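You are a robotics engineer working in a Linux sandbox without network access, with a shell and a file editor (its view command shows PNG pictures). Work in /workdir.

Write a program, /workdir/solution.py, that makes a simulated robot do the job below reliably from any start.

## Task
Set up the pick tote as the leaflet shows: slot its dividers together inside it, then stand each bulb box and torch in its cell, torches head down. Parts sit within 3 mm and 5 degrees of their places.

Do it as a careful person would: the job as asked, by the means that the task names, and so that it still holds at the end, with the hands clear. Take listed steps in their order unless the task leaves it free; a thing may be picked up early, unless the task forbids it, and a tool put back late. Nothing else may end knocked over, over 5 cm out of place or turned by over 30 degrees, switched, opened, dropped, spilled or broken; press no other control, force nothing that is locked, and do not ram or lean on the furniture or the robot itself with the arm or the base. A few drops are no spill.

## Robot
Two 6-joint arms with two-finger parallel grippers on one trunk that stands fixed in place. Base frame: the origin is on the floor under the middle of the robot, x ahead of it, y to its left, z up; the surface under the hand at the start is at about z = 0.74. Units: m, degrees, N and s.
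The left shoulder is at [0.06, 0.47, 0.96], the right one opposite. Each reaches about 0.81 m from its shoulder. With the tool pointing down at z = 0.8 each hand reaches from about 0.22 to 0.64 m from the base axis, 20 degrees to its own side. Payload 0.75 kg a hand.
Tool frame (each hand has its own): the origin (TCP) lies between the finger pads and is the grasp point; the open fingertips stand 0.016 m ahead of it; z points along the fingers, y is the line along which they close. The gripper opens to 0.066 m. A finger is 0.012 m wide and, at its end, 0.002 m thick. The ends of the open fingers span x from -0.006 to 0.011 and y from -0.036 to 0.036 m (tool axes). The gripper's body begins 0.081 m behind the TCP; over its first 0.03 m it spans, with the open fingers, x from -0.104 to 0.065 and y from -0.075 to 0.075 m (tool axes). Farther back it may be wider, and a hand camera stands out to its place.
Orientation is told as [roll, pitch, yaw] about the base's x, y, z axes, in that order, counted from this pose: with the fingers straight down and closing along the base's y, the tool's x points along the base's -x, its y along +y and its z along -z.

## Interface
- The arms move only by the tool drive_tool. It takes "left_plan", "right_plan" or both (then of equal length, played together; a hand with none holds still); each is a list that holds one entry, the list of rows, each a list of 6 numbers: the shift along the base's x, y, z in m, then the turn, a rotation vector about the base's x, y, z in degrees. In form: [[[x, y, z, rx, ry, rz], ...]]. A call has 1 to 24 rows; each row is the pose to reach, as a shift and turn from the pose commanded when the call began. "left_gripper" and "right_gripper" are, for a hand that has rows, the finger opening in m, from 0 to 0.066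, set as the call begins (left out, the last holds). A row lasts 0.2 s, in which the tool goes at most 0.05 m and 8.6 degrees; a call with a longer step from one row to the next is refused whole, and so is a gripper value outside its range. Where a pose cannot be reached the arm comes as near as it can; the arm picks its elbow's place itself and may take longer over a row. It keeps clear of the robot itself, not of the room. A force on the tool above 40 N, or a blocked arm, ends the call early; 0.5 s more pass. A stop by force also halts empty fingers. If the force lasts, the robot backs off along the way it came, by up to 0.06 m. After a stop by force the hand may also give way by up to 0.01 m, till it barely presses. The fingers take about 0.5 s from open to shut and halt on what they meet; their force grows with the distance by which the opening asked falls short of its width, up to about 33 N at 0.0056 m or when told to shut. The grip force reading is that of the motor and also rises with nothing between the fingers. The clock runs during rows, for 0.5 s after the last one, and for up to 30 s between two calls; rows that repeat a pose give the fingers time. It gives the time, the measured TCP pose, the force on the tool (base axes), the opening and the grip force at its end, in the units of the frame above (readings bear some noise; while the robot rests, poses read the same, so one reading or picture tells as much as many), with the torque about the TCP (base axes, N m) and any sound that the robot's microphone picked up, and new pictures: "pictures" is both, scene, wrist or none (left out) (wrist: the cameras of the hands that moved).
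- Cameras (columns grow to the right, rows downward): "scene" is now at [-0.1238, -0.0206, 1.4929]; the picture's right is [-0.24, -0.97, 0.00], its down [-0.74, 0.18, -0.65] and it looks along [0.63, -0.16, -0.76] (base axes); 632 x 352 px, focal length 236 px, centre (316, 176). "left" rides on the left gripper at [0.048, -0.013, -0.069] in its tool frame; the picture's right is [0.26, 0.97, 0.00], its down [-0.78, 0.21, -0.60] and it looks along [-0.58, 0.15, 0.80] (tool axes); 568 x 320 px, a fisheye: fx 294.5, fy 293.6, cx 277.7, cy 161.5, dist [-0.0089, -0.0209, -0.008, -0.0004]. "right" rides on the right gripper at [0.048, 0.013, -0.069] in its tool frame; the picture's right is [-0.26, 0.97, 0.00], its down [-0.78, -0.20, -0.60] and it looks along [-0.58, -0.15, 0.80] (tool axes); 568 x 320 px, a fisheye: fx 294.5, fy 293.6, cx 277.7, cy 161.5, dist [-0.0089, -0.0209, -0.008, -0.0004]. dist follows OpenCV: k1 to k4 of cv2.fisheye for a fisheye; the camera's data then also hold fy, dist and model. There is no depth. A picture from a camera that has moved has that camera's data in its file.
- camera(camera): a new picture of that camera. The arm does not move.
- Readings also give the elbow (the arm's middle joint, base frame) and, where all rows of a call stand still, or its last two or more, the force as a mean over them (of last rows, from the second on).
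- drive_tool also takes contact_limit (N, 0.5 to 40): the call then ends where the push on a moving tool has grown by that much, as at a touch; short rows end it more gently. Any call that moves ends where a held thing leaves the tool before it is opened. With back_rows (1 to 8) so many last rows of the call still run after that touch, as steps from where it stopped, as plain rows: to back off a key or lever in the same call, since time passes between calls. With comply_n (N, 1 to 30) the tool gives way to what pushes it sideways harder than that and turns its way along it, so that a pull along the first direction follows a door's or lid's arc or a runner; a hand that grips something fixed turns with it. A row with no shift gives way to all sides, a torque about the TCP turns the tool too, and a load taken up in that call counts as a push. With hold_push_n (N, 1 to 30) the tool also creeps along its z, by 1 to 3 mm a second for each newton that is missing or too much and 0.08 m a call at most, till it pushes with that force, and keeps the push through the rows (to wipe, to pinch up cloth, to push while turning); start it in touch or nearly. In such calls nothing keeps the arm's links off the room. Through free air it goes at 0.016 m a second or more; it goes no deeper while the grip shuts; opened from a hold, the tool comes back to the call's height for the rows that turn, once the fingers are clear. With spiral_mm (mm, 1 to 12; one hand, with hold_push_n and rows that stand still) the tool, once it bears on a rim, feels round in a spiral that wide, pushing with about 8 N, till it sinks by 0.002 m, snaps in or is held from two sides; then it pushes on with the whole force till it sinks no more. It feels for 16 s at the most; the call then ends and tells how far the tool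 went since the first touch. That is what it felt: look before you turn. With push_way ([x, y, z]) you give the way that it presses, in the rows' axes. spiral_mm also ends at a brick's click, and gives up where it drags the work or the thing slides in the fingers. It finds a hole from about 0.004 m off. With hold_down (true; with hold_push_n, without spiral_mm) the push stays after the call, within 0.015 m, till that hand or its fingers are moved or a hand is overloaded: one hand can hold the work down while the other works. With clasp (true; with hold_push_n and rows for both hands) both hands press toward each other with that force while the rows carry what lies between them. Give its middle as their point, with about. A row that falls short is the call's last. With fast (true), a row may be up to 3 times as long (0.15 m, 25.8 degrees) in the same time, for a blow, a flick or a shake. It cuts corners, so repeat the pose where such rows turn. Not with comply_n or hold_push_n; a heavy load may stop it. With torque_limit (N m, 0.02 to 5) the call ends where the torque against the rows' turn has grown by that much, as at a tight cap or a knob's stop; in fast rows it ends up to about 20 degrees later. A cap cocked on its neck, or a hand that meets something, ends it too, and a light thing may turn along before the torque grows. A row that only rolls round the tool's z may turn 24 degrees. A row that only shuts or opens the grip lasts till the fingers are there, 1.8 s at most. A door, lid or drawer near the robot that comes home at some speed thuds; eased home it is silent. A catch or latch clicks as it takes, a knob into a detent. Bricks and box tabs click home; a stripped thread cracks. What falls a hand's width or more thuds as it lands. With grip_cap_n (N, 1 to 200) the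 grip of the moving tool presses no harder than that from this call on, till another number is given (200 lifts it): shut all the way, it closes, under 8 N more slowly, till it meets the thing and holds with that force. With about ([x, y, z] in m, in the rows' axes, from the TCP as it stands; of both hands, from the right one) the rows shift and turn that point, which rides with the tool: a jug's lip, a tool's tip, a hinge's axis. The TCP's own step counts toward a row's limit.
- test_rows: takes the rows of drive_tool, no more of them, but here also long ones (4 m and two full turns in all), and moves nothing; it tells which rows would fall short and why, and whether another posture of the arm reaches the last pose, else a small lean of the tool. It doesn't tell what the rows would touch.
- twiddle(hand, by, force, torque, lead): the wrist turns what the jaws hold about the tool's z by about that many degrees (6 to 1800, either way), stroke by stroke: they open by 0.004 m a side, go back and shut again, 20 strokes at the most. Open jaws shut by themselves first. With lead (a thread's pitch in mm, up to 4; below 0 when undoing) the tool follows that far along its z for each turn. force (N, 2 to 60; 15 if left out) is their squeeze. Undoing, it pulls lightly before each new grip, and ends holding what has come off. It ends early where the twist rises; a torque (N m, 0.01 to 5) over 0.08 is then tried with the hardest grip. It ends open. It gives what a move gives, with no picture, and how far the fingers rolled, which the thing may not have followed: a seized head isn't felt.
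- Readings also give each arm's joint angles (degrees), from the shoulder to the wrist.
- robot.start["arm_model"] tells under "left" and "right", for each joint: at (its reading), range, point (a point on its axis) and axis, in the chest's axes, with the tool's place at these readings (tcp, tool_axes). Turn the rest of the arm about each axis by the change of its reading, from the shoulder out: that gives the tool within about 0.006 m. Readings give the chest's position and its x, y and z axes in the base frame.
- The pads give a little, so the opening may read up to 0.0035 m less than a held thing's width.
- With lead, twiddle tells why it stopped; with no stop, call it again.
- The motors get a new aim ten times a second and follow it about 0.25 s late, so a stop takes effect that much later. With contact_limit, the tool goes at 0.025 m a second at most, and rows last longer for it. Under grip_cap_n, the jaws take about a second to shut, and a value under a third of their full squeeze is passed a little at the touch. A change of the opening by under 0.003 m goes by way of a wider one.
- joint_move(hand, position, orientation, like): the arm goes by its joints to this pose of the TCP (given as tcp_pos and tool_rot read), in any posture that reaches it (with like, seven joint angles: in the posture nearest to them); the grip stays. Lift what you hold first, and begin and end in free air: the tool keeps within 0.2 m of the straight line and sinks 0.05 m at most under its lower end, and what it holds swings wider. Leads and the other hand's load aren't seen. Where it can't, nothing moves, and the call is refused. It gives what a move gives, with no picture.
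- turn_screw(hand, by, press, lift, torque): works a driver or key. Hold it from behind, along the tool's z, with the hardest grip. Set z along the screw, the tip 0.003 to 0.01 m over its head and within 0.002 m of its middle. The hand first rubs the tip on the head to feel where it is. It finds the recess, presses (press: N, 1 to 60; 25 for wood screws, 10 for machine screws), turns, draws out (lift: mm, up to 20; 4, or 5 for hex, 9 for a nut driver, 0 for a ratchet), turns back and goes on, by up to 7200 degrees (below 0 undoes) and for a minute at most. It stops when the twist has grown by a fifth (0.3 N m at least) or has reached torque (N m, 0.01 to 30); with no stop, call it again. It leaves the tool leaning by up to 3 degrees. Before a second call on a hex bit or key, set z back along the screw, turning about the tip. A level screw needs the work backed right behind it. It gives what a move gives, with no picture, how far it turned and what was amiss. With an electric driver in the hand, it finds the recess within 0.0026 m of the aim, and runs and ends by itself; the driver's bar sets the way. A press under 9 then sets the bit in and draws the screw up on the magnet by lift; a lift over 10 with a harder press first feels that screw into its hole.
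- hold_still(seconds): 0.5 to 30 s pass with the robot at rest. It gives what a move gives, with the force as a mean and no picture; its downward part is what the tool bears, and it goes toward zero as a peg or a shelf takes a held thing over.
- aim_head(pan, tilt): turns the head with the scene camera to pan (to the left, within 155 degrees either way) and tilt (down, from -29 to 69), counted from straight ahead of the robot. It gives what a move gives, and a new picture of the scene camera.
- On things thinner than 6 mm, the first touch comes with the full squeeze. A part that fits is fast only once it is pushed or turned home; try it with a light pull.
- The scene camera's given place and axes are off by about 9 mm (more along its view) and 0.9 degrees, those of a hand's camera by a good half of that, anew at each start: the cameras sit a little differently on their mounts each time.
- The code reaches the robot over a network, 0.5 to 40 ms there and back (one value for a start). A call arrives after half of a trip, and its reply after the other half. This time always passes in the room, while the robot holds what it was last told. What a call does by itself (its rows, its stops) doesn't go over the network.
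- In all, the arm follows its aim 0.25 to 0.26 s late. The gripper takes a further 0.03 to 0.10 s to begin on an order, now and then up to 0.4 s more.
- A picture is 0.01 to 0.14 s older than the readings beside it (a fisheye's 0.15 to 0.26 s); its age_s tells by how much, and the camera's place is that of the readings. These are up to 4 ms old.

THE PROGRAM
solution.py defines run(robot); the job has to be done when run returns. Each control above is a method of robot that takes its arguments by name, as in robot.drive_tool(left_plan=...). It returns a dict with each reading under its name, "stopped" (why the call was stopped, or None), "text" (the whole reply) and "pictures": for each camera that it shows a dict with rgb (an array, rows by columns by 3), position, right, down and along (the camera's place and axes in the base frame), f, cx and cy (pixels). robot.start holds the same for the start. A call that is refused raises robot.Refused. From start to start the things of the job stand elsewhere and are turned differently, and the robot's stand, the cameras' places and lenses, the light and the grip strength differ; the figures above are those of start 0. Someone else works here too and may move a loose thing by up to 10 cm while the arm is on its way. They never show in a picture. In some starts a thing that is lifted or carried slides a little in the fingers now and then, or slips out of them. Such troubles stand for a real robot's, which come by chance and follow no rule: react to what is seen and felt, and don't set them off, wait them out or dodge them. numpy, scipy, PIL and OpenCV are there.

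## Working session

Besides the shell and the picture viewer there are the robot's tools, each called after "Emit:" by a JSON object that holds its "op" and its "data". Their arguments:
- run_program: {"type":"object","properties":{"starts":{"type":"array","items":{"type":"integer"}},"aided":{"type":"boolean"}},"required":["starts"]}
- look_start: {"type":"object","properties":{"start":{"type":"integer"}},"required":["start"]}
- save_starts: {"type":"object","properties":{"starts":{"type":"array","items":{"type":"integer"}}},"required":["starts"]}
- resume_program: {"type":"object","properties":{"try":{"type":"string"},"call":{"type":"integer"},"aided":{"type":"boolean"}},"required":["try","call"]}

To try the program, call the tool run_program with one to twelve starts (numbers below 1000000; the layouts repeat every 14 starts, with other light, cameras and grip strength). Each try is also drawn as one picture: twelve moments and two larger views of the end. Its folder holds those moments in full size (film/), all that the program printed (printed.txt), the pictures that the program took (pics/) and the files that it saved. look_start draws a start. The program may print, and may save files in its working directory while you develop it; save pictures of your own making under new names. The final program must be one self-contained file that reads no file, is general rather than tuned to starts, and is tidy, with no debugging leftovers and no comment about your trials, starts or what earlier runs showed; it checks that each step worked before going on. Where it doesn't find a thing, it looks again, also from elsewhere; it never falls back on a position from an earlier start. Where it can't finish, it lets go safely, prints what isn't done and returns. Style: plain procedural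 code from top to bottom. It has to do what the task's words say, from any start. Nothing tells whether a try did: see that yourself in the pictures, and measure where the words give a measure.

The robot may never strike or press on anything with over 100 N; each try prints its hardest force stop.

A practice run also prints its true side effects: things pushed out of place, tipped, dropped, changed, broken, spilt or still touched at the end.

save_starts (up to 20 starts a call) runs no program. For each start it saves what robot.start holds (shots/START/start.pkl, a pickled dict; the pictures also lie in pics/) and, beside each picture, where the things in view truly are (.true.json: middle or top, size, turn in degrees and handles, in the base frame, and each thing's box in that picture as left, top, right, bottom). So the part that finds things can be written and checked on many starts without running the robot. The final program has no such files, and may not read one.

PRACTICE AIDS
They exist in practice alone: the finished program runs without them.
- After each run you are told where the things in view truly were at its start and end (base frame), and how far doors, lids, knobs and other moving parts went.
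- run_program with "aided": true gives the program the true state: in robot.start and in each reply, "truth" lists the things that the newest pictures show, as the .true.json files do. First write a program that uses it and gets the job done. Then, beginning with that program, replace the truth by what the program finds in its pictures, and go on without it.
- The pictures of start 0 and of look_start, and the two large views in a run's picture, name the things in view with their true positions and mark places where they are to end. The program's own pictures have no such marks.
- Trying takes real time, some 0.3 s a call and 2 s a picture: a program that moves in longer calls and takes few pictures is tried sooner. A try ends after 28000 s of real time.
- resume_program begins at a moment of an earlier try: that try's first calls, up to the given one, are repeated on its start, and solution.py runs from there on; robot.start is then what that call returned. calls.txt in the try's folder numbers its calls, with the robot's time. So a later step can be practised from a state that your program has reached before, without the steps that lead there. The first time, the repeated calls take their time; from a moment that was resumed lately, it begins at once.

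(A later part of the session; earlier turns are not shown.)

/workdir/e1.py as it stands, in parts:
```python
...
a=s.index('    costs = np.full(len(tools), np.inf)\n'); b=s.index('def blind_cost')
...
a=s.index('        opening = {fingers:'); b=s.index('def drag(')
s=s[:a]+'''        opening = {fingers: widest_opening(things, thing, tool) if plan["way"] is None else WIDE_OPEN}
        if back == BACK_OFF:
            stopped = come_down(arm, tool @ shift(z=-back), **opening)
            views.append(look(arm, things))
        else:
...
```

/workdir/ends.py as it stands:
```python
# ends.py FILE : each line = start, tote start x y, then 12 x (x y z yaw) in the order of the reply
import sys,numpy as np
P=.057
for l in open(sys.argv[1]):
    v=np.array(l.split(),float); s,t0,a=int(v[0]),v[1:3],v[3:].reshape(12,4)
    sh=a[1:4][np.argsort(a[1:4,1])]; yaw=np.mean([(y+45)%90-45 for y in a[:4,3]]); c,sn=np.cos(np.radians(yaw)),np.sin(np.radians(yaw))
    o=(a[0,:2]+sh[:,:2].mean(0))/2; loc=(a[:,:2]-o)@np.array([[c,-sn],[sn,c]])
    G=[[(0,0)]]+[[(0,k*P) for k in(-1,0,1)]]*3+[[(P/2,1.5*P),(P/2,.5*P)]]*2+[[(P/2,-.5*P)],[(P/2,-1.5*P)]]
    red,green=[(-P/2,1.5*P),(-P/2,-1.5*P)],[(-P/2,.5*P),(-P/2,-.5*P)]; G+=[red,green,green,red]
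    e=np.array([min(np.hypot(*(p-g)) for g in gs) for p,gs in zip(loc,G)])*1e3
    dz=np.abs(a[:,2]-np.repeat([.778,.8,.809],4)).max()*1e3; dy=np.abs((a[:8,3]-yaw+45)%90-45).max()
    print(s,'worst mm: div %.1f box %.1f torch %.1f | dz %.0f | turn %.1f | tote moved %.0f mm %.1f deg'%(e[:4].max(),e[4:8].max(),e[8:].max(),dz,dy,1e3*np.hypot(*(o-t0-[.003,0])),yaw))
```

View /workdir/view/a.png

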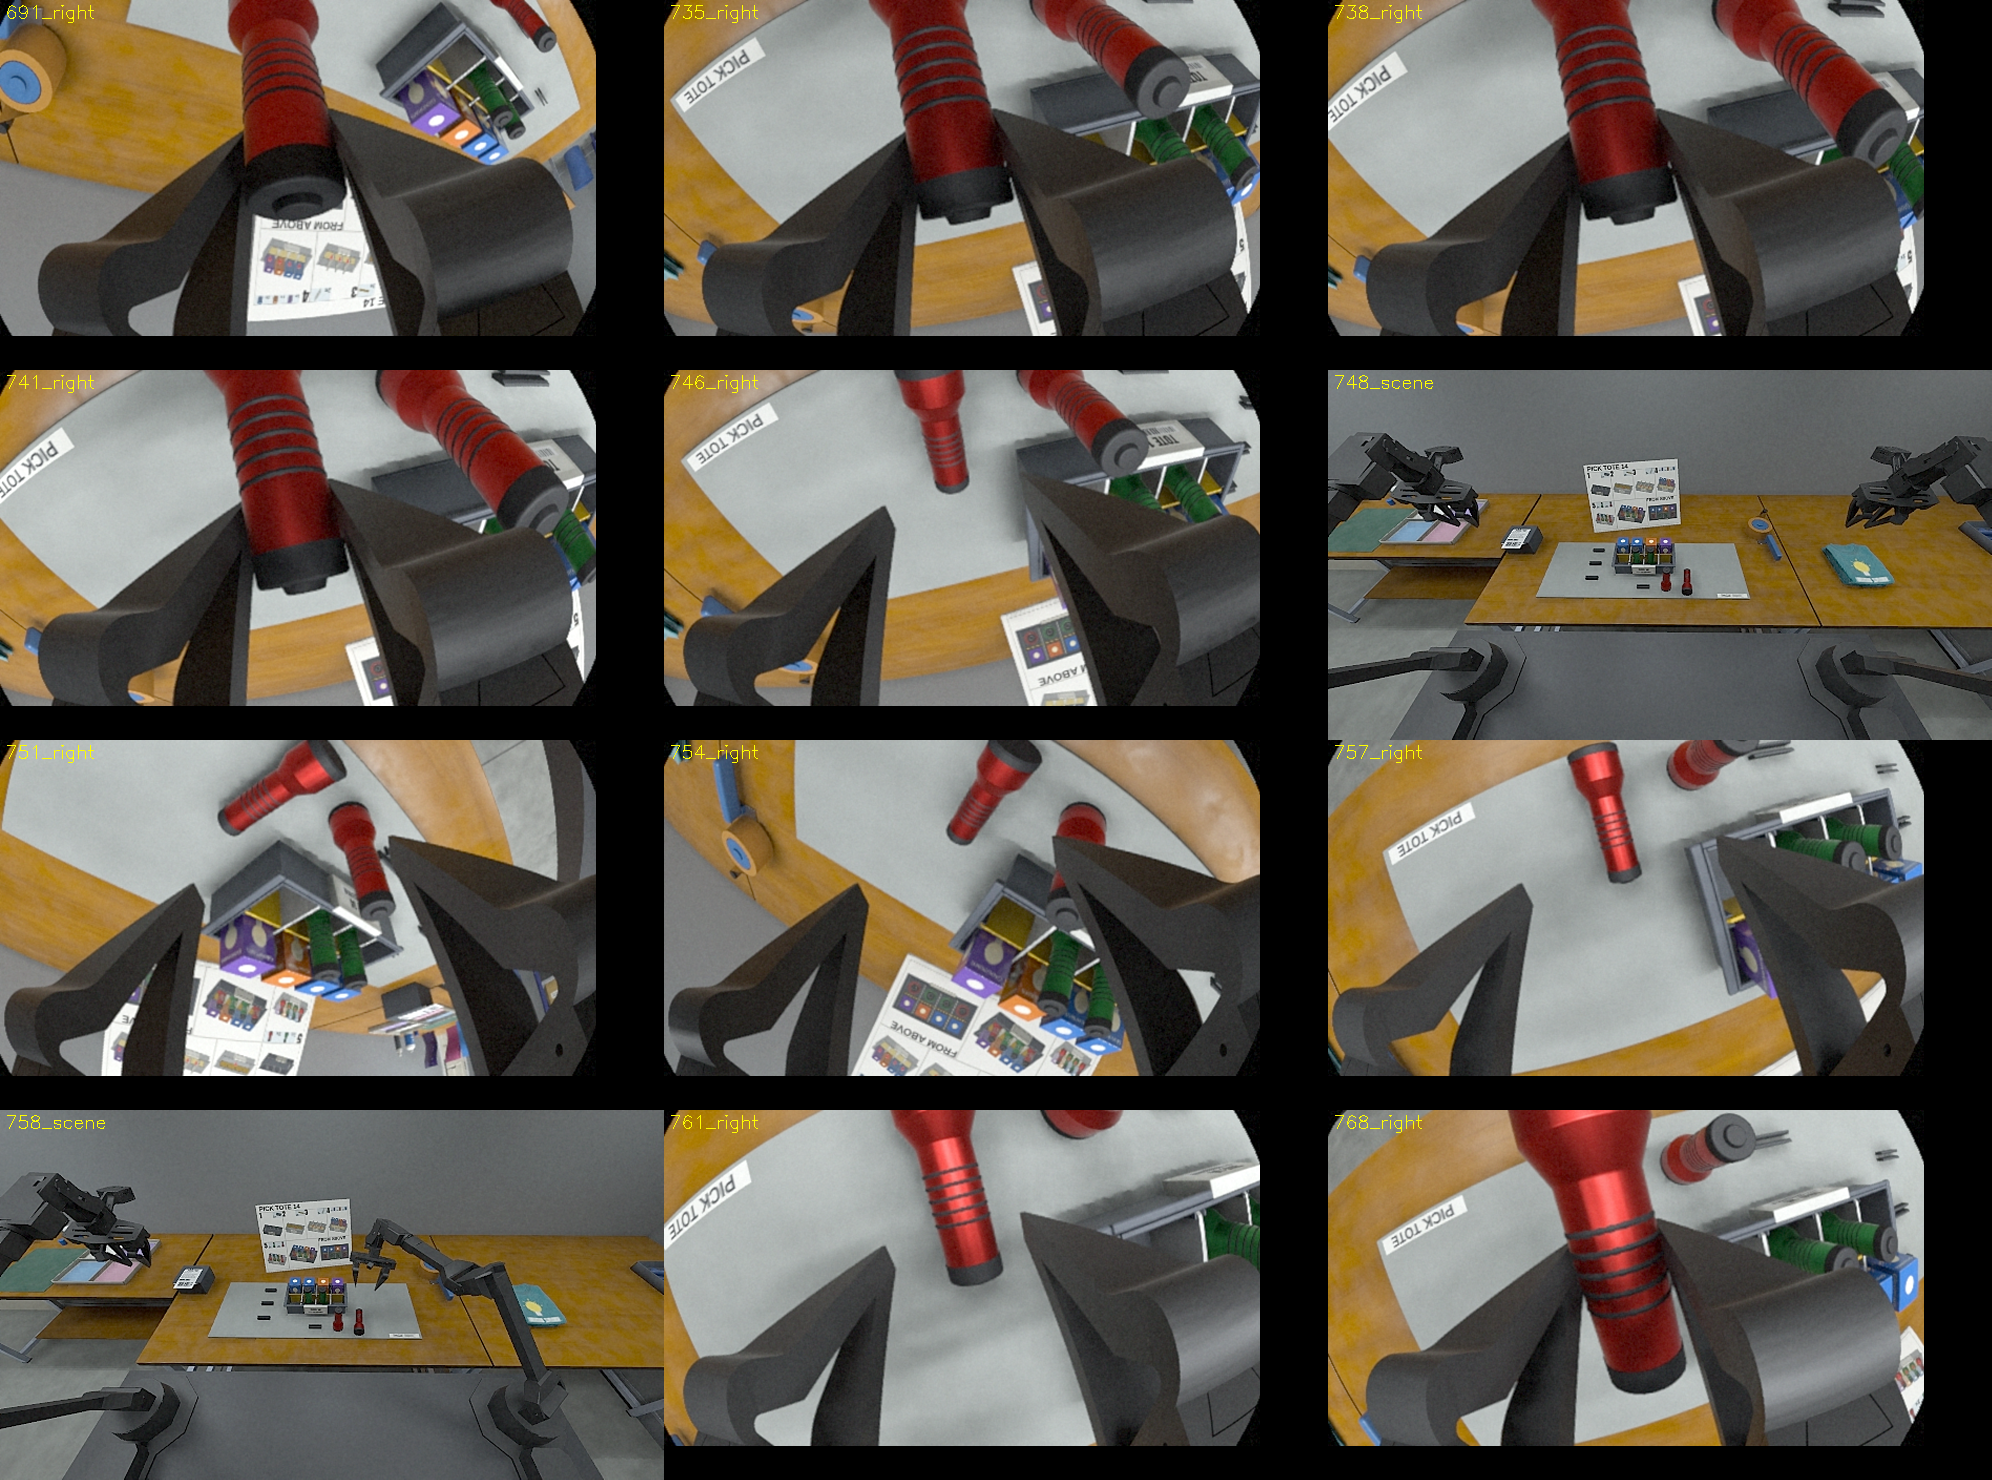

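Emit:
{"op": "run_program", "data": {"starts": [114,115,116,117,118,119,120,121,122,123,124,125]}}

```text
start 114: the program ran to its end; ended at 1139 s after 635 calls; force stops 0; side effects: none; picture: runs/025_start114/film.png
truly, at the start (base frame, m): long divider middle [0.343, 0.02, 0.774], turned -90.0 degrees; short divider middle [0.383, 0.225, 0.774], turned -90.0 degrees; short divider middle [0.458, 0.225, 0.774], turned -90.0 degrees; short divider middle [0.533, 0.225, 0.774], turned -90.0 degrees; candle bulb box middle [0.464, -0.467, 0.761], turned 98.0 degrees; candle bulb box middle [0.466, 0.491, 0.761], turned -50.0 degrees; oven bulb box middle [0.324, 0.314, 0.796], turned 2.0 degrees; fridge bulb box middle [0.453, -0.284, 0.796], turned 155.0 degrees; red pocket torch middle [0.303, -0.279, 0.805], turned 180.0 degrees; green pocket torch middle [0.383, -0.292, 0.805], turned -21.0 degrees; green pocket torch middle [0.617, -0.266, 0.796], turned 102.0 degrees; red pocket torch middle [0.626, -0.123, 0.796], turned 93.0 degrees; pick tote middle [0.465, 0.02, 0.777], turned -90.0 degrees; tote kit board middle [0.443, 0.02, 0.751], turned -90.0 degrees
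truly, at the end (base frame, m): long divider middle [0.468, 0.02, 0.778], turned -90.0 degrees; short divider middle [0.468, 0.077, 0.778], turned 0.0 degrees; short divider middle [0.468, 0.02, 0.778], turned 0.0 degrees; short divider middle [0.469, -0.037, 0.778], turned 0.0 degrees; candle bulb box middle [0.496, 0.106, 0.8], turned -89.0 degrees; candle bulb box middle [0.497, 0.048, 0.8], turned 0.0 degrees; oven bulb box middle [0.497, -0.009, 0.8], turned 180.0 degrees; fridge bulb box middle [0.497, -0.066, 0.8], turned 90.0 degrees; red pocket torch middle [0.44, -0.065, 0.809], turned 81.0 degrees; green pocket torch middle [0.441, 0.047, 0.809], turned -53.0 degrees; green pocket torch middle [0.441, -0.009, 0.809], turned 66.0 degrees; red pocket torch middle [0.441, 0.106, 0.809], turned 107.0 degrees; shipping label middle [0.543, 0.565, 0.815], turned -90.0 degrees
The green torch: it is off the middle of its place.
The tote is set up.

start 115: the program ran to its end; ended at 1191 s after 680 calls; force stops 0; side effects: none; picture: runs/025_start115/film.png
truly, at the start (base frame, m): long divider middle [0.343, -0.03, 0.774], turned -90.0 degrees; short divider middle [0.383, 0.175, 0.774], turned -90.0 degrees; short divider middle [0.458, 0.175, 0.774], turned -90.0 degrees; short divider middle [0.533, 0.175, 0.774], turned -90.0 degrees; candle bulb box middle [0.49, -0.247, 0.796], turned -95.0 degrees; candle bulb box middle [0.63, 0.101, 0.787], turned 147.0 degrees; oven bulb box middle [0.507, 0.331, 0.796], turned 50.0 degrees; fridge bulb box middle [0.635, -0.13, 0.767], turned 85.0 degrees; red pocket torch middle [0.38, -0.304, 0.805], turned -121.0 degrees; green pocket torch middle [0.697, -0.33, 0.757], turned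 83.0 degrees; green pocket torch middle [0.404, -0.396, 0.805], turned -59.0 degrees; red pocket torch middle [0.476, -0.524, 0.757], turned -178.0 degrees; pick tote middle [0.465, -0.03, 0.777], turned -90.0 degrees; tote kit board middle [0.443, -0.03, 0.751], turned -90.0 degrees
truly, at the end (base frame, m): long divider middle [0.468, -0.03, 0.778], turned -90.0 degrees; short divider middle [0.468, -0.03, 0.778], turned 0.0 degrees; short divider middle [0.468, 0.027, 0.778], turned 0.0 degrees; short divider middle [0.468, -0.087, 0.778], turned -180.0 degrees; candle bulb box middle [0.497, 0.0, 0.8], turned -89.0 degrees; candle bulb box middle [0.496, 0.055, 0.8], turned 90.0 degrees; oven bulb box middle [0.496, -0.059, 0.8], turned -90.0 degrees; fridge bulb box middle [0.496, -0.115, 0.8], turned -179.0 degrees; red pocket torch middle [0.44, -0.116, 0.809], turned 36.0 degrees; green pocket torch middle [0.441, -0.002, 0.809], turned -65.0 degrees; green pocket torch middle [0.441, -0.059, 0.809], turned -99.0 degrees; red pocket torch middle [0.439, 0.055, 0.809], turned -70.0 degrees; shipping label middle [0.543, 0.515, 0.815], turned -90.0 degrees; label feeder middle [0.569, 0.515, 0.777], turned -90.0 degrees
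The green torch: it slipped out.
The tote is set up.

start 116: the program ran to its end; ended at 1236 s after 693 calls; force stops 0; side effects: none; picture: runs/025_start116/film.png
truly, at the start (base frame, m): long divider middle [0.343, -0.03, 0.774], turned -90.0 degrees; short divider middle [0.383, 0.175, 0.774], turned -90.0 degrees; short divider middle [0.458, 0.175, 0.774], turned -90.0 degrees; short divider middle [0.533, 0.175, 0.774], turned -90.0 degrees; candle bulb box middle [0.538, -0.381, 0.796], turned -173.0 degrees; candle bulb box middle [0.396, 0.291, 0.796], turned -23.0 degrees; oven bulb box middle [0.635, 0.069, 0.761], turned 136.0 degrees; fridge bulb box middle [0.556, -0.311, 0.796], turned 76.0 degrees; red pocket torch middle [0.634, -0.155, 0.796], turned 178.0 degrees; green pocket torch middle [0.58, -0.035, 0.805], turned 75.0 degrees; green pocket torch middle [0.434, -0.49, 0.796], turned -85.0 degrees; red pocket torch middle [0.469, -0.355, 0.805], turned 16.0 degrees; pick tote middle [0.466, -0.03, 0.777], turned -90.0 degrees; tote kit board middle [0.443, -0.03, 0.751], turned -90.0 degrees
truly, at the end (base frame, m): long divider middle [0.469, -0.029, 0.778], turned -90.0 degrees; short divider middle [0.469, 0.027, 0.778], turned 0.0 degrees; short divider middle [0.469, -0.087, 0.778], turned -180.0 degrees; short divider middle [0.469, -0.03, 0.778], turned 0.0 degrees; candle bulb box middle [0.498, -0.002, 0.8], turned 180.0 degrees; candle bulb box middle [0.497, 0.057, 0.8], turned 0.0 degrees; oven bulb box middle [0.497, -0.059, 0.8], turned -90.0 degrees; fridge bulb box middle [0.498, -0.115, 0.8], turned 90.0 degrees; red pocket torch middle [0.44, 0.056, 0.809], turned -160.0 degrees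; green pocket torch middle [0.44, 0.0, 0.809], turned 66.0 degrees; green pocket torch middle [0.44, -0.059, 0.809], turned -153.0 degrees; red pocket torch middle [0.441, -0.116, 0.809], turned -148.0 degrees; shipping label middle [0.543, 0.515, 0.815], turned -90.0 degrees; label feeder middle [0.569, 0.515, 0.777], turned -90.0 degrees
The green torch: it is off the middle of its place.
The tote is set up.

start 117: the program ran to its end; ended at 1076 s after 633 calls; force stops 0; side effects: none; picture: runs/025_start117/film.png
truly, at the start (base frame, m): long divider middle [0.293, -0.13, 0.774], turned -90.0 degrees; short divider middle [0.333, 0.075, 0.774], turned -90.0 degrees; short divider middle [0.408, 0.075, 0.774], turned -90.0 degrees; short divider middle [0.483, 0.075, 0.774], turned -90.0 degrees; candle bulb box middle [0.456, -0.308, 0.796], turned -179.0 degrees; candle bulb box middle [0.432, 0.195, 0.796], turned 35.0 degrees; oven bulb box middle [0.587, 0.198, 0.787], turned 105.0 degrees; fridge bulb box middle [0.358, -0.602, 0.761], turned -116.0 degrees; red pocket torch middle [0.298, -0.382, 0.805], turned -48.0 degrees; green pocket torch middle [0.536, -0.188, 0.805], turned 81.0 degrees; green pocket torch middle [0.4, -0.473, 0.805], turned -171.0 degrees; red pocket torch middle [0.282, -0.634, 0.758], turned -179.0 degrees; pick tote middle [0.415, -0.13, 0.777], turned -90.0 degrees; tote kit board middle [0.393, -0.13, 0.751], turned -90.0 degrees; shipping label middle [0.493, 0.415, 0.815], turned -90.0 degrees; tote leaflet middle [0.723, -0.177, 0.873], turned -104.0 degrees
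truly, at the end (base frame, m): long divider middle [0.418, -0.13, 0.778], turned -90.0 degrees; short divider middle [0.418, -0.073, 0.778], turned -180.0 degrees; short divider middle [0.418, -0.13, 0.778], turned 180.0 degrees; short divider middle [0.418, -0.187, 0.778], turned -180.0 degrees; candle bulb box middle [0.446, -0.1, 0.8], turned 90.0 degrees; candle bulb box middle [0.446, -0.045, 0.8], turned 89.0 degrees; oven bulb box middle [0.447, -0.158, 0.8], turned 0.0 degrees; fridge bulb box middle [0.446, -0.216, 0.8], turned 180.0 degrees; red pocket torch middle [0.39, -0.215, 0.809], turned -64.0 degrees; green pocket torch middle [0.388, -0.159, 0.809], turned 48.0 degrees; green pocket torch middle [0.388, -0.102, 0.809], turned 117.0 degrees; red pocket torch middle [0.39, -0.044, 0.809], turned -134.0 degrees; shipping label middle [0.493, 0.415, 0.815], turned -90.0 degrees; label feeder middle [0.519, 0.415, 0.777], turned -90.0 degrees
The red torch: it is off the middle of its place.
The tote is set up.

start 118: the program ran to its end; ended at 1199 s after 675 calls; force stops 0; side effects: none; picture: runs/025_start118/film.png
truly, at the start (base frame, m): long divider middle [0.343, -0.18, 0.774], turned -90.0 degrees; short divider middle [0.383, 0.025, 0.774], turned -90.0 degrees; short divider middle [0.458, 0.025, 0.774], turned -90.0 degrees; short divider middle [0.533, 0.025, 0.774], turned -90.0 degrees; candle bulb box middle [0.311, -0.358, 0.796], turned 59.0 degrees; candle bulb box middle [0.648, 0.054, 0.761], turned 117.0 degrees; oven bulb box middle [0.39, 0.176, 0.796], turned -67.0 degrees; fridge bulb box middle [0.43, -0.63, 0.787], turned -27.0 degrees; red pocket torch middle [0.51, -0.555, 0.805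], turned -112.0 degrees; green pocket torch middle [0.575, -0.262, 0.805], turned -11.0 degrees; green pocket torch middle [0.531, -0.465, 0.805], turned 136.0 degrees; red pocket torch middle [0.693, -0.522, 0.757], turned 80.0 degrees; pick tote middle [0.466, -0.18, 0.777], turned -90.0 degrees; tote kit board middle [0.443, -0.18, 0.751], turned -90.0 degrees; shipping label middle [0.543, 0.365, 0.815], turned -90.0 degrees; label feeder middle [0.569, 0.365, 0.777], turned -90.0 degrees
truly, at the end (base frame, m): long divider middle [0.468, -0.18, 0.778], turned -90.0 degrees; short divider middle [0.468, -0.123, 0.778], turned -180.0 degrees; short divider middle [0.468, -0.237, 0.778], turned -180.0 degrees; short divider middle [0.467, -0.18, 0.778], turned 180.0 degrees; candle bulb box middle [0.496, -0.151, 0.8], turned 90.0 degrees; candle bulb box middle [0.495, -0.095, 0.8], turned 90.0 degrees; oven bulb box middle [0.497, -0.208, 0.8], turned 1.0 degrees; fridge bulb box middle [0.496, -0.266, 0.8], turned 0.0 degrees; red pocket torch middle [0.439, -0.267, 0.809], turned -109.0 degrees; green pocket torch middle [0.44, -0.208, 0.809], turned 106.0 degrees; green pocket torch middle [0.44, -0.152, 0.809], turned 122.0 degrees; red pocket torch middle [0.439, -0.093, 0.809], turned 123.0 degrees; shipping label middle [0.543, 0.365, 0.815], turned -90.0 degrees
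The tote is set up.

start 119: the program ran to its end; ended at 1295 s after 735 calls; force stops 0; side effects: none; picture: runs/025_start119/film.png
truly, at the start (base frame, m): long divider middle [0.293, -0.13, 0.774], turned -90.0 degrees; short divider middle [0.333, 0.075, 0.774], turned -90.0 degrees; short divider middle [0.408, 0.075, 0.774], turned -90.0 degrees; short divider middle [0.483, 0.075, 0.774], turned -90.0 degrees; candle bulb box middle [0.59, -0.179, 0.761], turned -97.0 degrees; candle bulb box middle [0.303, 0.24, 0.796], turned -101.0 degrees; oven bulb box middle [0.395, 0.356, 0.761], turned -16.0 degrees; fridge bulb box middle [0.293, -0.427, 0.796], turned -23.0 degrees; red pocket torch middle [0.509, -0.624, 0.757], turned -5.0 degrees; green pocket torch middle [0.604, -0.127, 0.772], turned -77.0 degrees; green pocket torch middle [0.326, -0.343, 0.805], turned 69.0 degrees; red pocket torch middle [0.589, -0.469, 0.796], turned -37.0 degrees; shipping label middle [0.493, 0.415, 0.815], turned -90.0 degrees; pick tote middle [0.415, -0.13, 0.777], turned -90.0 degrees; tote kit board middle [0.393, -0.13, 0.751], turned -90.0 degrees; label feeder middle [0.519, 0.415, 0.777], turned -90.0 degrees
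truly, at the end (base frame, m): long divider middle [0.418, -0.129, 0.778], turned -90.0 degrees; short divider middle [0.419, -0.072, 0.778], turned -180.0 degrees; short divider middle [0.419, -0.129, 0.778], turned 180.0 degrees; short divider middle [0.418, -0.186, 0.778], turned 0.0 degrees; candle bulb box middle [0.447, -0.101, 0.8], turned -90.0 degrees; candle bulb box middle [0.446, -0.044, 0.8], turned -91.0 degrees; oven bulb box middle [0.447, -0.158, 0.8], turned -90.0 degrees; fridge bulb box middle [0.447, -0.215, 0.8], turned 90.0 degrees; red pocket torch middle [0.389, -0.215, 0.809], turned 96.0 degrees; green pocket torch middle [0.389, -0.157, 0.809], turned -90.0 degrees; green pocket torch middle [0.389, -0.102, 0.809], turned 13.0 degrees; red pocket torch middle [0.391, -0.044, 0.809], turned 88.0 degrees; shipping label middle [0.493, 0.415, 0.815], turned -90.0 degrees; label feeder middle [0.519, 0.415, 0.777], turned -90.0 degrees
The green torch: it slipped out.
The tote is set up.

start 120: the program ran to its end; ended at 1159 s after 647 calls; force stops 0; side effects: none; picture: runs/025_start120/film.png
truly, at the start (base frame, m): long divider middle [0.343, -0.03, 0.774], turned -90.0 degrees; short divider middle [0.383, 0.175, 0.774], turned -90.0 degrees; short divider middle [0.458, 0.175, 0.774], turned -90.0 degrees; short divider middle [0.533, 0.175, 0.774], turned -90.0 degrees; candle bulb box middle [0.337, -0.36, 0.796], turned -5.0 degrees; candle bulb box middle [0.618, 0.333, 0.792], turned 32.0 degrees; oven bulb box middle [0.522, 0.339, 0.796], turned -167.0 degrees; fridge bulb box middle [0.432, -0.197, 0.796], turned 17.0 degrees; red pocket torch middle [0.579, -0.11, 0.805], turned -56.0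 degrees; green pocket torch middle [0.617, -0.206, 0.796], turned -36.0 degrees; green pocket torch middle [0.528, -0.215, 0.805], turned 14.0 degrees; red pocket torch middle [0.689, -0.395, 0.757], turned 96.0 degrees; pick tote middle [0.465, -0.03, 0.777], turned -90.0 degrees; tote kit board middle [0.443, -0.03, 0.751], turned -90.0 degrees; shipping label middle [0.543, 0.515, 0.815], turned -90.0 degrees
truly, at the end (base frame, m): long divider middle [0.468, -0.03, 0.778], turned -90.0 degrees; short divider middle [0.468, -0.03, 0.778], turned 0.0 degrees; short divider middle [0.468, 0.027, 0.778], turned 0.0 degrees; short divider middle [0.468, -0.087, 0.778], turned 180.0 degrees; candle bulb box middle [0.497, -0.002, 0.8], turned -180.0 degrees; candle bulb box middle [0.497, 0.054, 0.8], turned -91.0 degrees; oven bulb box middle [0.496, -0.061, 0.8], turned 90.0 degrees; fridge bulb box middle [0.496, -0.116, 0.8], turned 0.0 degrees; red pocket torch middle [0.44, -0.115, 0.809], turned -119.0 degrees; green pocket torch middle [0.441, -0.001, 0.809], turned -46.0 degrees; green pocket torch middle [0.438, -0.058, 0.809], turned -30.0 degrees; red pocket torch middle [0.44, 0.054, 0.809], turned 52.0 degrees; shipping label middle [0.543, 0.515, 0.815], turned -90.0 degrees; label feeder middle [0.569, 0.515, 0.777], turned -90.0 degrees
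The red torch: it slipped out.
The tote is set up.

start 121: the program ran to its end; ended at 1143 s after 639 calls; force stops 0; side effects: none; picture: runs/025_start121/film.png
truly, at the start (base frame, m): long divider middle [0.293, -0.13, 0.774], turned -90.0 degrees; short divider middle [0.333, 0.075, 0.774], turned -90.0 degrees; short divider middle [0.408, 0.075, 0.774], turned -90.0 degrees; short divider middle [0.483, 0.075, 0.774], turned -90.0 degrees; candle bulb box middle [0.6, -0.556, 0.761], turned 145.0 degrees; candle bulb box middle [0.29, 0.142, 0.796], turned -74.0 degrees; oven bulb box middle [0.384, 0.187, 0.796], turned 178.0 degrees; fridge bulb box middle [0.626, -0.444, 0.761], turned -15.0 degrees; red pocket torch middle [0.401, -0.357, 0.805], turned 91.0 degrees; green pocket torch middle [0.566, -0.193, 0.796], turned 39.0 degrees; green pocket torch middle [0.277, -0.474, 0.805], turned -130.0 degrees; red pocket torch middle [0.576, -0.352, 0.796], turned -66.0 degrees; pick tote middle [0.415, -0.13, 0.777], turned -90.0 degrees; tote kit board middle [0.393, -0.13, 0.751], turned -90.0 degrees; tote leaflet middle [0.739, -0.196, 0.873], turned -96.0 degrees
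truly, at the end (base frame, m): long divider middle [0.418, -0.13, 0.778], turned -90.0 degrees; short divider middle [0.418, -0.073, 0.778], turned 180.0 degrees; short divider middle [0.418, -0.13, 0.778], turned 180.0 degrees; short divider middle [0.418, -0.188, 0.778], turned 180.0 degrees; candle bulb box middle [0.447, -0.103, 0.8], turned 180.0 degrees; candle bulb box middle [0.446, -0.046, 0.8], turned 179.0 degrees; oven bulb box middle [0.447, -0.16, 0.8], turned 90.0 degrees; fridge bulb box middle [0.446, -0.216, 0.8], turned -180.0 degrees; red pocket torch middle [0.39, -0.045, 0.809], turned 62.0 degrees; green pocket torch middle [0.389, -0.102, 0.809], turned -61.0 degrees; green pocket torch middle [0.39, -0.159, 0.809], turned 170.0 degrees; red pocket torch middle [0.39, -0.217, 0.809], turned 124.0 degrees; shipping label middle [0.493, 0.415, 0.815], turned -90.0 degrees; label feeder middle [0.519, 0.415, 0.777], turned -90.0 degrees
The tote is set up.

start 122: the program ran to its end; ended at 1194 s after 658 calls; force stops 0; side effects: none; picture: runs/025_start122/film.png
truly, at the start (base frame, m): long divider middle [0.343, 0.02, 0.774], turned -90.0 degrees; short divider middle [0.383, 0.225, 0.774], turned -90.0 degrees; short divider middle [0.458, 0.225, 0.774], turned -90.0 degrees; short divider middle [0.533, 0.225, 0.774], turned -90.0 degrees; candle bulb box middle [0.575, 0.096, 0.796], turned 60.0 degrees; candle bulb box middle [0.308, 0.182, 0.796], turned -4.0 degrees; oven bulb box middle [0.324, 0.31, 0.796], turned 150.0 degrees; fridge bulb box middle [0.422, -0.149, 0.796], turned 177.0 degrees; red pocket torch middle [0.353, -0.239, 0.805], turned -30.0 degrees; green pocket torch middle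 [0.626, -0.079, 0.796], turned -88.0 degrees; green pocket torch middle [0.69, -0.347, 0.757], turned 85.0 degrees; red pocket torch middle [0.497, -0.169, 0.805], turned 8.0 degrees; pick tote middle [0.465, 0.02, 0.777], turned -90.0 degrees; tote kit board middle [0.443, 0.02, 0.751], turned -90.0 degrees; shipping label middle [0.543, 0.565, 0.815], turned -90.0 degrees
truly, at the end (base frame, m): long divider middle [0.467, 0.021, 0.778], turned -90.0 degrees; short divider middle [0.467, 0.078, 0.778], turned 0.0 degrees; short divider middle [0.467, 0.022, 0.778], turned 0.0 degrees; short divider middle [0.467, -0.036, 0.778], turned 0.0 degrees; candle bulb box middle [0.496, 0.049, 0.8], turned 0.0 degrees; candle bulb box middle [0.496, 0.106, 0.8], turned 90.0 degrees; oven bulb box middle [0.496, -0.009, 0.8], turned -180.0 degrees; fridge bulb box middle [0.496, -0.064, 0.8], turned 180.0 degrees; red pocket torch middle [0.439, -0.065, 0.809], turned 75.0 degrees; green pocket torch middle [0.438, -0.008, 0.809], turned -121.0 degrees; green pocket torch middle [0.438, 0.051, 0.809], turned 118.0 degrees; red pocket torch middle [0.439, 0.106, 0.809], turned 58.0 degrees; shipping label middle [0.543, 0.565, 0.815], turned -90.0 degrees
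The green torch: it is off the middle of its place.
The tote is set up.

start 123: the program ran to its end; ended at 1080 s after 595 calls; force stops 0; side effects: none; picture: runs/025_start123/film.png
truly, at the start (base frame, m): long divider middle [0.293, -0.03, 0.774], turned -90.0 degrees; short divider middle [0.333, 0.175, 0.774], turned -90.0 degrees; short divider middle [0.408, 0.175, 0.774], turned -90.0 degrees; short divider middle [0.483, 0.175, 0.774], turned -90.0 degrees; candle bulb box middle [0.423, -0.388, 0.796], turned -94.0 degrees; candle bulb box middle [0.531, 0.133, 0.796], turned -50.0 degrees; oven bulb box middle [0.586, 0.049, 0.784], turned -1.0 degrees; fridge bulb box middle [0.593, -0.085, 0.79], turned -68.0 degrees; red pocket torch middle [0.413, -0.247, 0.805], turned 165.0 degrees; green pocket torch middle [0.489, -0.407, 0.805], turned 160.0 degrees; green pocket torch middle [0.58, -0.211, 0.796], turned 20.0 degrees; red pocket torch middle [0.298, -0.406, 0.805], turned -66.0 degrees; pick tote middle [0.415, -0.03, 0.777], turned -90.0 degrees; tote kit board middle [0.393, -0.03, 0.751], turned -90.0 degrees; tote leaflet middle [0.708, 0.101, 0.873], turned -92.0 degrees
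truly, at the end (base frame, m): long divider middle [0.418, -0.03, 0.778], turned 90.0 degrees; short divider middle [0.418, -0.087, 0.778], turned -180.0 degrees; short divider middle [0.418, 0.027, 0.778], turned 0.0 degrees; short divider middle [0.418, -0.03, 0.778], turned 0.0 degrees; candle bulb box middle [0.446, -0.001, 0.8], turned 90.0 degrees; candle bulb box middle [0.447, 0.055, 0.8], turned -90.0 degrees; oven bulb box middle [0.446, -0.058, 0.8], turned -91.0 degrees; fridge bulb box middle [0.447, -0.116, 0.8], turned -90.0 degrees; red pocket torch middle [0.391, 0.056, 0.809], turned 61.0 degrees; green pocket torch middle [0.389, -0.058, 0.809], turned -144.0 degrees; green pocket torch middle [0.389, -0.001, 0.809], turned -12.0 degrees; red pocket torch middle [0.39, -0.116, 0.809], turned 7.0 degrees; shipping label middle [0.493, 0.515, 0.815], turned -90.0 degrees; label feeder middle [0.519, 0.515, 0.777], turned -90.0 degrees
The orange bulb box: the way to it is blocked.
The tote is set up.

start 124: the program ran to its end; ended at 1230 s after 727 calls; force stops 0; side effects: none; picture: runs/025_start124/film.png
truly, at the start (base frame, m): long divider middle [0.393, 0.07, 0.774], turned -90.0 degrees; short divider middle [0.433, 0.275, 0.774], turned -90.0 degrees; short divider middle [0.508, 0.275, 0.774], turned -90.0 degrees; short divider middle [0.583, 0.275, 0.774], turned -90.0 degrees; candle bulb box middle [0.633, -0.087, 0.796], turned 99.0 degrees; candle bulb box middle [0.583, 0.372, 0.796], turned -1.0 degrees; oven bulb box middle [0.67, 0.17, 0.787], turned 3.0 degrees; fridge bulb box middle [0.674, 0.032, 0.791], turned -59.0 degrees; red pocket torch middle [0.5, -0.236, 0.805], turned 108.0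 degrees; green pocket torch middle [0.371, -0.101, 0.805], turned 103.0 degrees; green pocket torch middle [0.619, -0.196, 0.805], turned -101.0 degrees; red pocket torch middle [0.431, -0.437, 0.757], turned 171.0 degrees; pick tote middle [0.515, 0.07, 0.777], turned -90.0 degrees; tote kit board middle [0.493, 0.07, 0.751], turned -90.0 degrees
truly, at the end (base frame, m): long divider middle [0.517, 0.07, 0.778], turned -90.0 degrees; short divider middle [0.517, 0.013, 0.778], turned 0.0 degrees; short divider middle [0.517, 0.127, 0.778], turned 0.0 degrees; short divider middle [0.517, 0.07, 0.778], turned 0.0 degrees; candle bulb box middle [0.545, 0.099, 0.8], turned 90.0 degrees; candle bulb box middle [0.545, 0.156, 0.8], turned 0.0 degrees; oven bulb box middle [0.545, 0.041, 0.8], turned -90.0 degrees; fridge bulb box middle [0.545, -0.014, 0.8], turned 90.0 degrees; red pocket torch middle [0.488, -0.016, 0.809], turned 28.0 degrees; green pocket torch middle [0.487, 0.1, 0.809], turned 125.0 degrees; green pocket torch middle [0.488, 0.042, 0.809], turned -108.0 degrees; red pocket torch middle [0.488, 0.156, 0.809], turned 146.0 degrees; shipping label middle [0.593, 0.615, 0.815], turned -90.0 degrees
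The purple bulb box: it is off the middle of its place.
The purple bulb box: it is off the middle of its place.
The green torch: it is off the middle of its place.
The tote is set up.

start 125: the program ran to its end; ended at 1213 s after 661 calls; force stops 0; side effects: none; picture: runs/025_start125/film.png
truly, at the start (base frame, m): long divider middle [0.343, -0.08, 0.774], turned -90.0 degrees; short divider middle [0.383, 0.125, 0.774], turned -90.0 degrees; short divider middle [0.458, 0.125, 0.774], turned -90.0 degrees; short divider middle [0.533, 0.125, 0.774], turned -90.0 degrees; candle bulb box middle [0.394, -0.364, 0.796], turned -170.0 degrees; candle bulb box middle [0.317, 0.175, 0.796], turned -45.0 degrees; oven bulb box middle [0.661, 0.159, 0.761], turned 59.0 degrees; fridge bulb box middle [0.352, -0.458, 0.796], turned -59.0 degrees; red pocket torch middle [0.576, -0.082, 0.805], turned -94.0 degrees; green pocket torch middle [0.628, -0.208, 0.796], turned 8.0 degrees; green pocket torch middle [0.31, -0.392, 0.805], turned -84.0 degrees; red pocket torch middle [0.612, -0.356, 0.796], turned 96.0 degrees; pick tote middle [0.465, -0.08, 0.777], turned -90.0 degrees; tote kit board middle [0.443, -0.08, 0.751], turned -90.0 degrees; shipping label middle [0.543, 0.465, 0.815], turned -90.0 degrees; tote leaflet middle [0.781, -0.147, 0.873], turned -90.0 degrees
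truly, at the end (base frame, m): long divider middle [0.469, -0.081, 0.778], turned 90.0 degrees; short divider middle [0.469, -0.081, 0.778], turned 180.0 degrees; short divider middle [0.469, -0.024, 0.778], turned 0.0 degrees; short divider middle [0.468, -0.138, 0.778], turned -180.0 degrees; candle bulb box middle [0.498, -0.052, 0.8], turned 0.0 degrees; candle bulb box middle [0.498, 0.006, 0.8], turned 180.0 degrees; oven bulb box middle [0.498, -0.109, 0.8], turned 180.0 degrees; fridge bulb box middle [0.497, -0.167, 0.8], turned -90.0 degrees; red pocket torch middle [0.441, 0.005, 0.809], turned -90.0 degrees; green pocket torch middle [0.441, -0.052, 0.809], turned 17.0 degrees; green pocket torch middle [0.441, -0.108, 0.809], turned -146.0 degrees; red pocket torch middle [0.44, -0.166, 0.809], turned -10.0 degrees; shipping label middle [0.543, 0.465, 0.815], turned -90.0 degrees; label feeder middle [0.569, 0.465, 0.777], turned -90.0 degrees
The orange bulb box: it is not where it was.
The tote is set up.
```

```bash
cd /workdir && cat > e025.txt <<'E'
114 .465 .02 .468 .02 .778 -90 .468 .077 .778 0 .468 .02 .778 0 .469 -.037 .778 0 .496 .106 .8 -89 .497 .048 .8 0 .497 -.009 .8 180 .497 -.066 .8 90 .44 -.065 .809 0 .441 .047 .809 0 .441 -.009 .809 0 .441 .106 .809 0
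115 .465 -.03 .468 -.03 .778 -90 .468 -.03 .778 0 .468 .027 .778 0 .468 -.087 .778 -180 .497 0 .8 -89 .496 .055 .8 90 .496 -.059 .8 -90 .496 -.115 .8 -179 .44 -.116 .809 0 .441 -.002 .809 0 .441 -.059 .809 0 .439 .055 .809 0
116 .466 -.03 .469 -.029 .778 -90 .469 .027 .778 0 .469 -.087 .778 -180 .469 -.03 .778 0 .498 -.002 .8 180 .497 .057 .8 0 .497 -.059 .8 -90 .498 -.115 .8 90 .44 .056 .809 0 .44 0 .809 0 .44 -.059 .809 0 .441 -.116 .809 0
117 .415 -.13 .418 -.13 .778 -90 .418 -.073 .778 -180 .418 -.13 .778 180 .418 -.187 .778 -180 .446 -.1 .8 90 .446 -.045 .8 89 .447 -.158 .8 0 .446 -.216 .8 180 .39 -.215 .809 0 .388 -.159 .809 0 .388 -.102 .809 0 .39 -.044 .809 0
118 .466 -.18 .468 -.18 .778 -90 .468 -.123 .778 -180 .468 -.237 .778 -180 .467 -.18 .778 180 .496 -.151 .8 90 .495 -.095 .8 90 .497 -.208 .8 1 .496 -.266 .8 0 .439 -.267 .809 0 .44 -.208 .809 0 .44 -.152 .809 0 .439 -.093 .809 0
119 .415 -.13 .418 -.129 .778 -90 .419 -.072 .778 -180 .419 -.129 .778 180 .418 -.186 .778 0 .447 -.101 .8 -90 .446 -.044 .8 -91 .447 -.158 .8 -90 .447 -.215 .8 90 .389 -.215 .809 0 .389 -.157 .809 0 .389 -.102 .809 0 .391 -.044 .809 0
120 .465 -.03 .468 -.03 .778 -90 .468 -.03 .778 0 .468 .027 .778 0 .468 -.087 .778 180 .497 -.002 .8 -180 .497 .054 .8 -91 .496 -.061 .8 90 .496 -.116 .8 0 .44 -.115 .809 0 .441 -.001 .809 0 .438 -.058 .809 0 .44 .054 .809 0
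121 .415 -.13 .418 -.13 .778 -90 .418 -.073 .778 180 .418 -.13 .778 180 .418 -.188 .778 180 .447 -.103 .8 180 .446 -.046 .8 179 .447 -.16 .8 90 .446 -.216 .8 -180 .39 -.045 .809 0 .389 -.102 .809 0 .39 -.159 .809 0 .39 -.217 .809 0
122 .465 .02 .467 .021 .778 -90 .467 .078 .778 0 .467 .022 .778 0 .467 -.036 .778 0 .496 .049 .8 0 .496 .106 .8 90 .496 -.009 .8 -180 .496 -.064 .8 180 .439 -.065 .809 0 .438 -.008 .809 0 .438 .051 .809 0 .439 .106 .809 0
123 .415 -.03 .418 -.03 .778 90 .418 -.087 .778 -180 .418 .027 .778 0 .418 -.03 .778 0 .446 -.001 .8 90 .447 .055 .8 -90 .446 -.058 .8 -91 .447 -.116 .8 -90 .391 .056 .809 0 .389 -.058 .809 0 .389 -.001 .809 0 .39 -.116 .809 0
124 .515 .07 .517 .07 .778 -90 .517 .013 .778 0 .517 .127 .778 0 .517 .07 .778 0 .545 .099 .8 90 .545 .156 .8 0 .545 .041 .8 -90 .545 -.014 .8 90 .488 -.016 .809 0 .487 .1 .809 0 .488 .042 .809 0 .488 .156 .809 0
125 .465 -.08 .469 -.081 .778 90 .469 -.081 .778 180 .469 -.024 .778 0 .468 -.138 .778 -180 .498 -.052 .8 0 .498 .006 .8 180 .498 -.109 .8 180 .497 -.167 .8 -90 .441 .005 .809 0 .441 -.052 .809 0 .441 -.108 .809 0 .44 -.166 .809 0
E
python3 ends.py e025.txt; cmp solution.py solution_024.py && cmp solution.py runs/025_start125/solution.py && echo unchanged
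python3 - <<'E'
import cv2,glob,numpy as np
ims=[]
for s in range(114,126):
    f=sorted(glob.glob(f'runs/025_start{s}/film/11_*.png'))[0]
    im=cv2.imread(f); h,w=im.shape[:2]
    im=(255*(im/255.)**0.8).astype(np.uint8)
    cv2.putText(im,str(s),(5,20),0,0.7,(0,255,255),2); ims.append(im)
cv2.imwrite('view/a.png',np.vstack([np.hstack(ims[i:i+3]) for i in range(0,12,3)]))
E
```

```text
114 worst mm: div 0.8 box 0.8 torch 2.0 | dz 0 | turn 1.0 | tote moved 0 mm 0.0 deg
115 worst mm: div 0.0 box 1.6 torch 1.6 | dz 0 | turn 1.0 | tote moved 0 mm 0.0 deg
116 worst mm: div 0.5 box 1.1 torch 1.1 | dz 0 | turn 0.0 | tote moved 1 mm 0.0 deg
117 worst mm: div 0.0 box 1.6 torch 1.6 | dz 0 | turn 1.0 | tote moved 0 mm 0.0 deg
118 worst mm: div 0.8 box 1.4 torch 1.5 | dz 0 | turn 1.0 | tote moved 1 mm 0.0 deg
119 worst mm: div 0.7 box 1.0 torch 1.7 | dz 0 | turn 1.0 | tote moved 1 mm 0.0 deg
120 worst mm: div 0.0 box 2.5 torch 1.6 | dz 0 | turn 1.0 | tote moved 0 mm 0.0 deg
121 worst mm: div 0.8 box 1.4 torch 1.4 | dz 0 | turn 1.0 | tote moved 0 mm 0.0 deg
122 worst mm: div 0.8 box 1.7 torch 1.4 | dz 0 | turn 0.0 | tote moved 2 mm 0.0 deg
123 worst mm: div 0.0 box 0.7 torch 1.6 | dz 0 | turn 1.0 | tote moved 0 mm 0.0 deg
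124 worst mm: div 0.0 box 1.6 torch 2.1 | dz 0 | turn 0.0 | tote moved 1 mm 0.0 deg
125 worst mm: div 0.8 box 1.6 torch 1.6 | dz 0 | turn 0.0 | tote moved 1 mm 0.0 deg
unchanged
```

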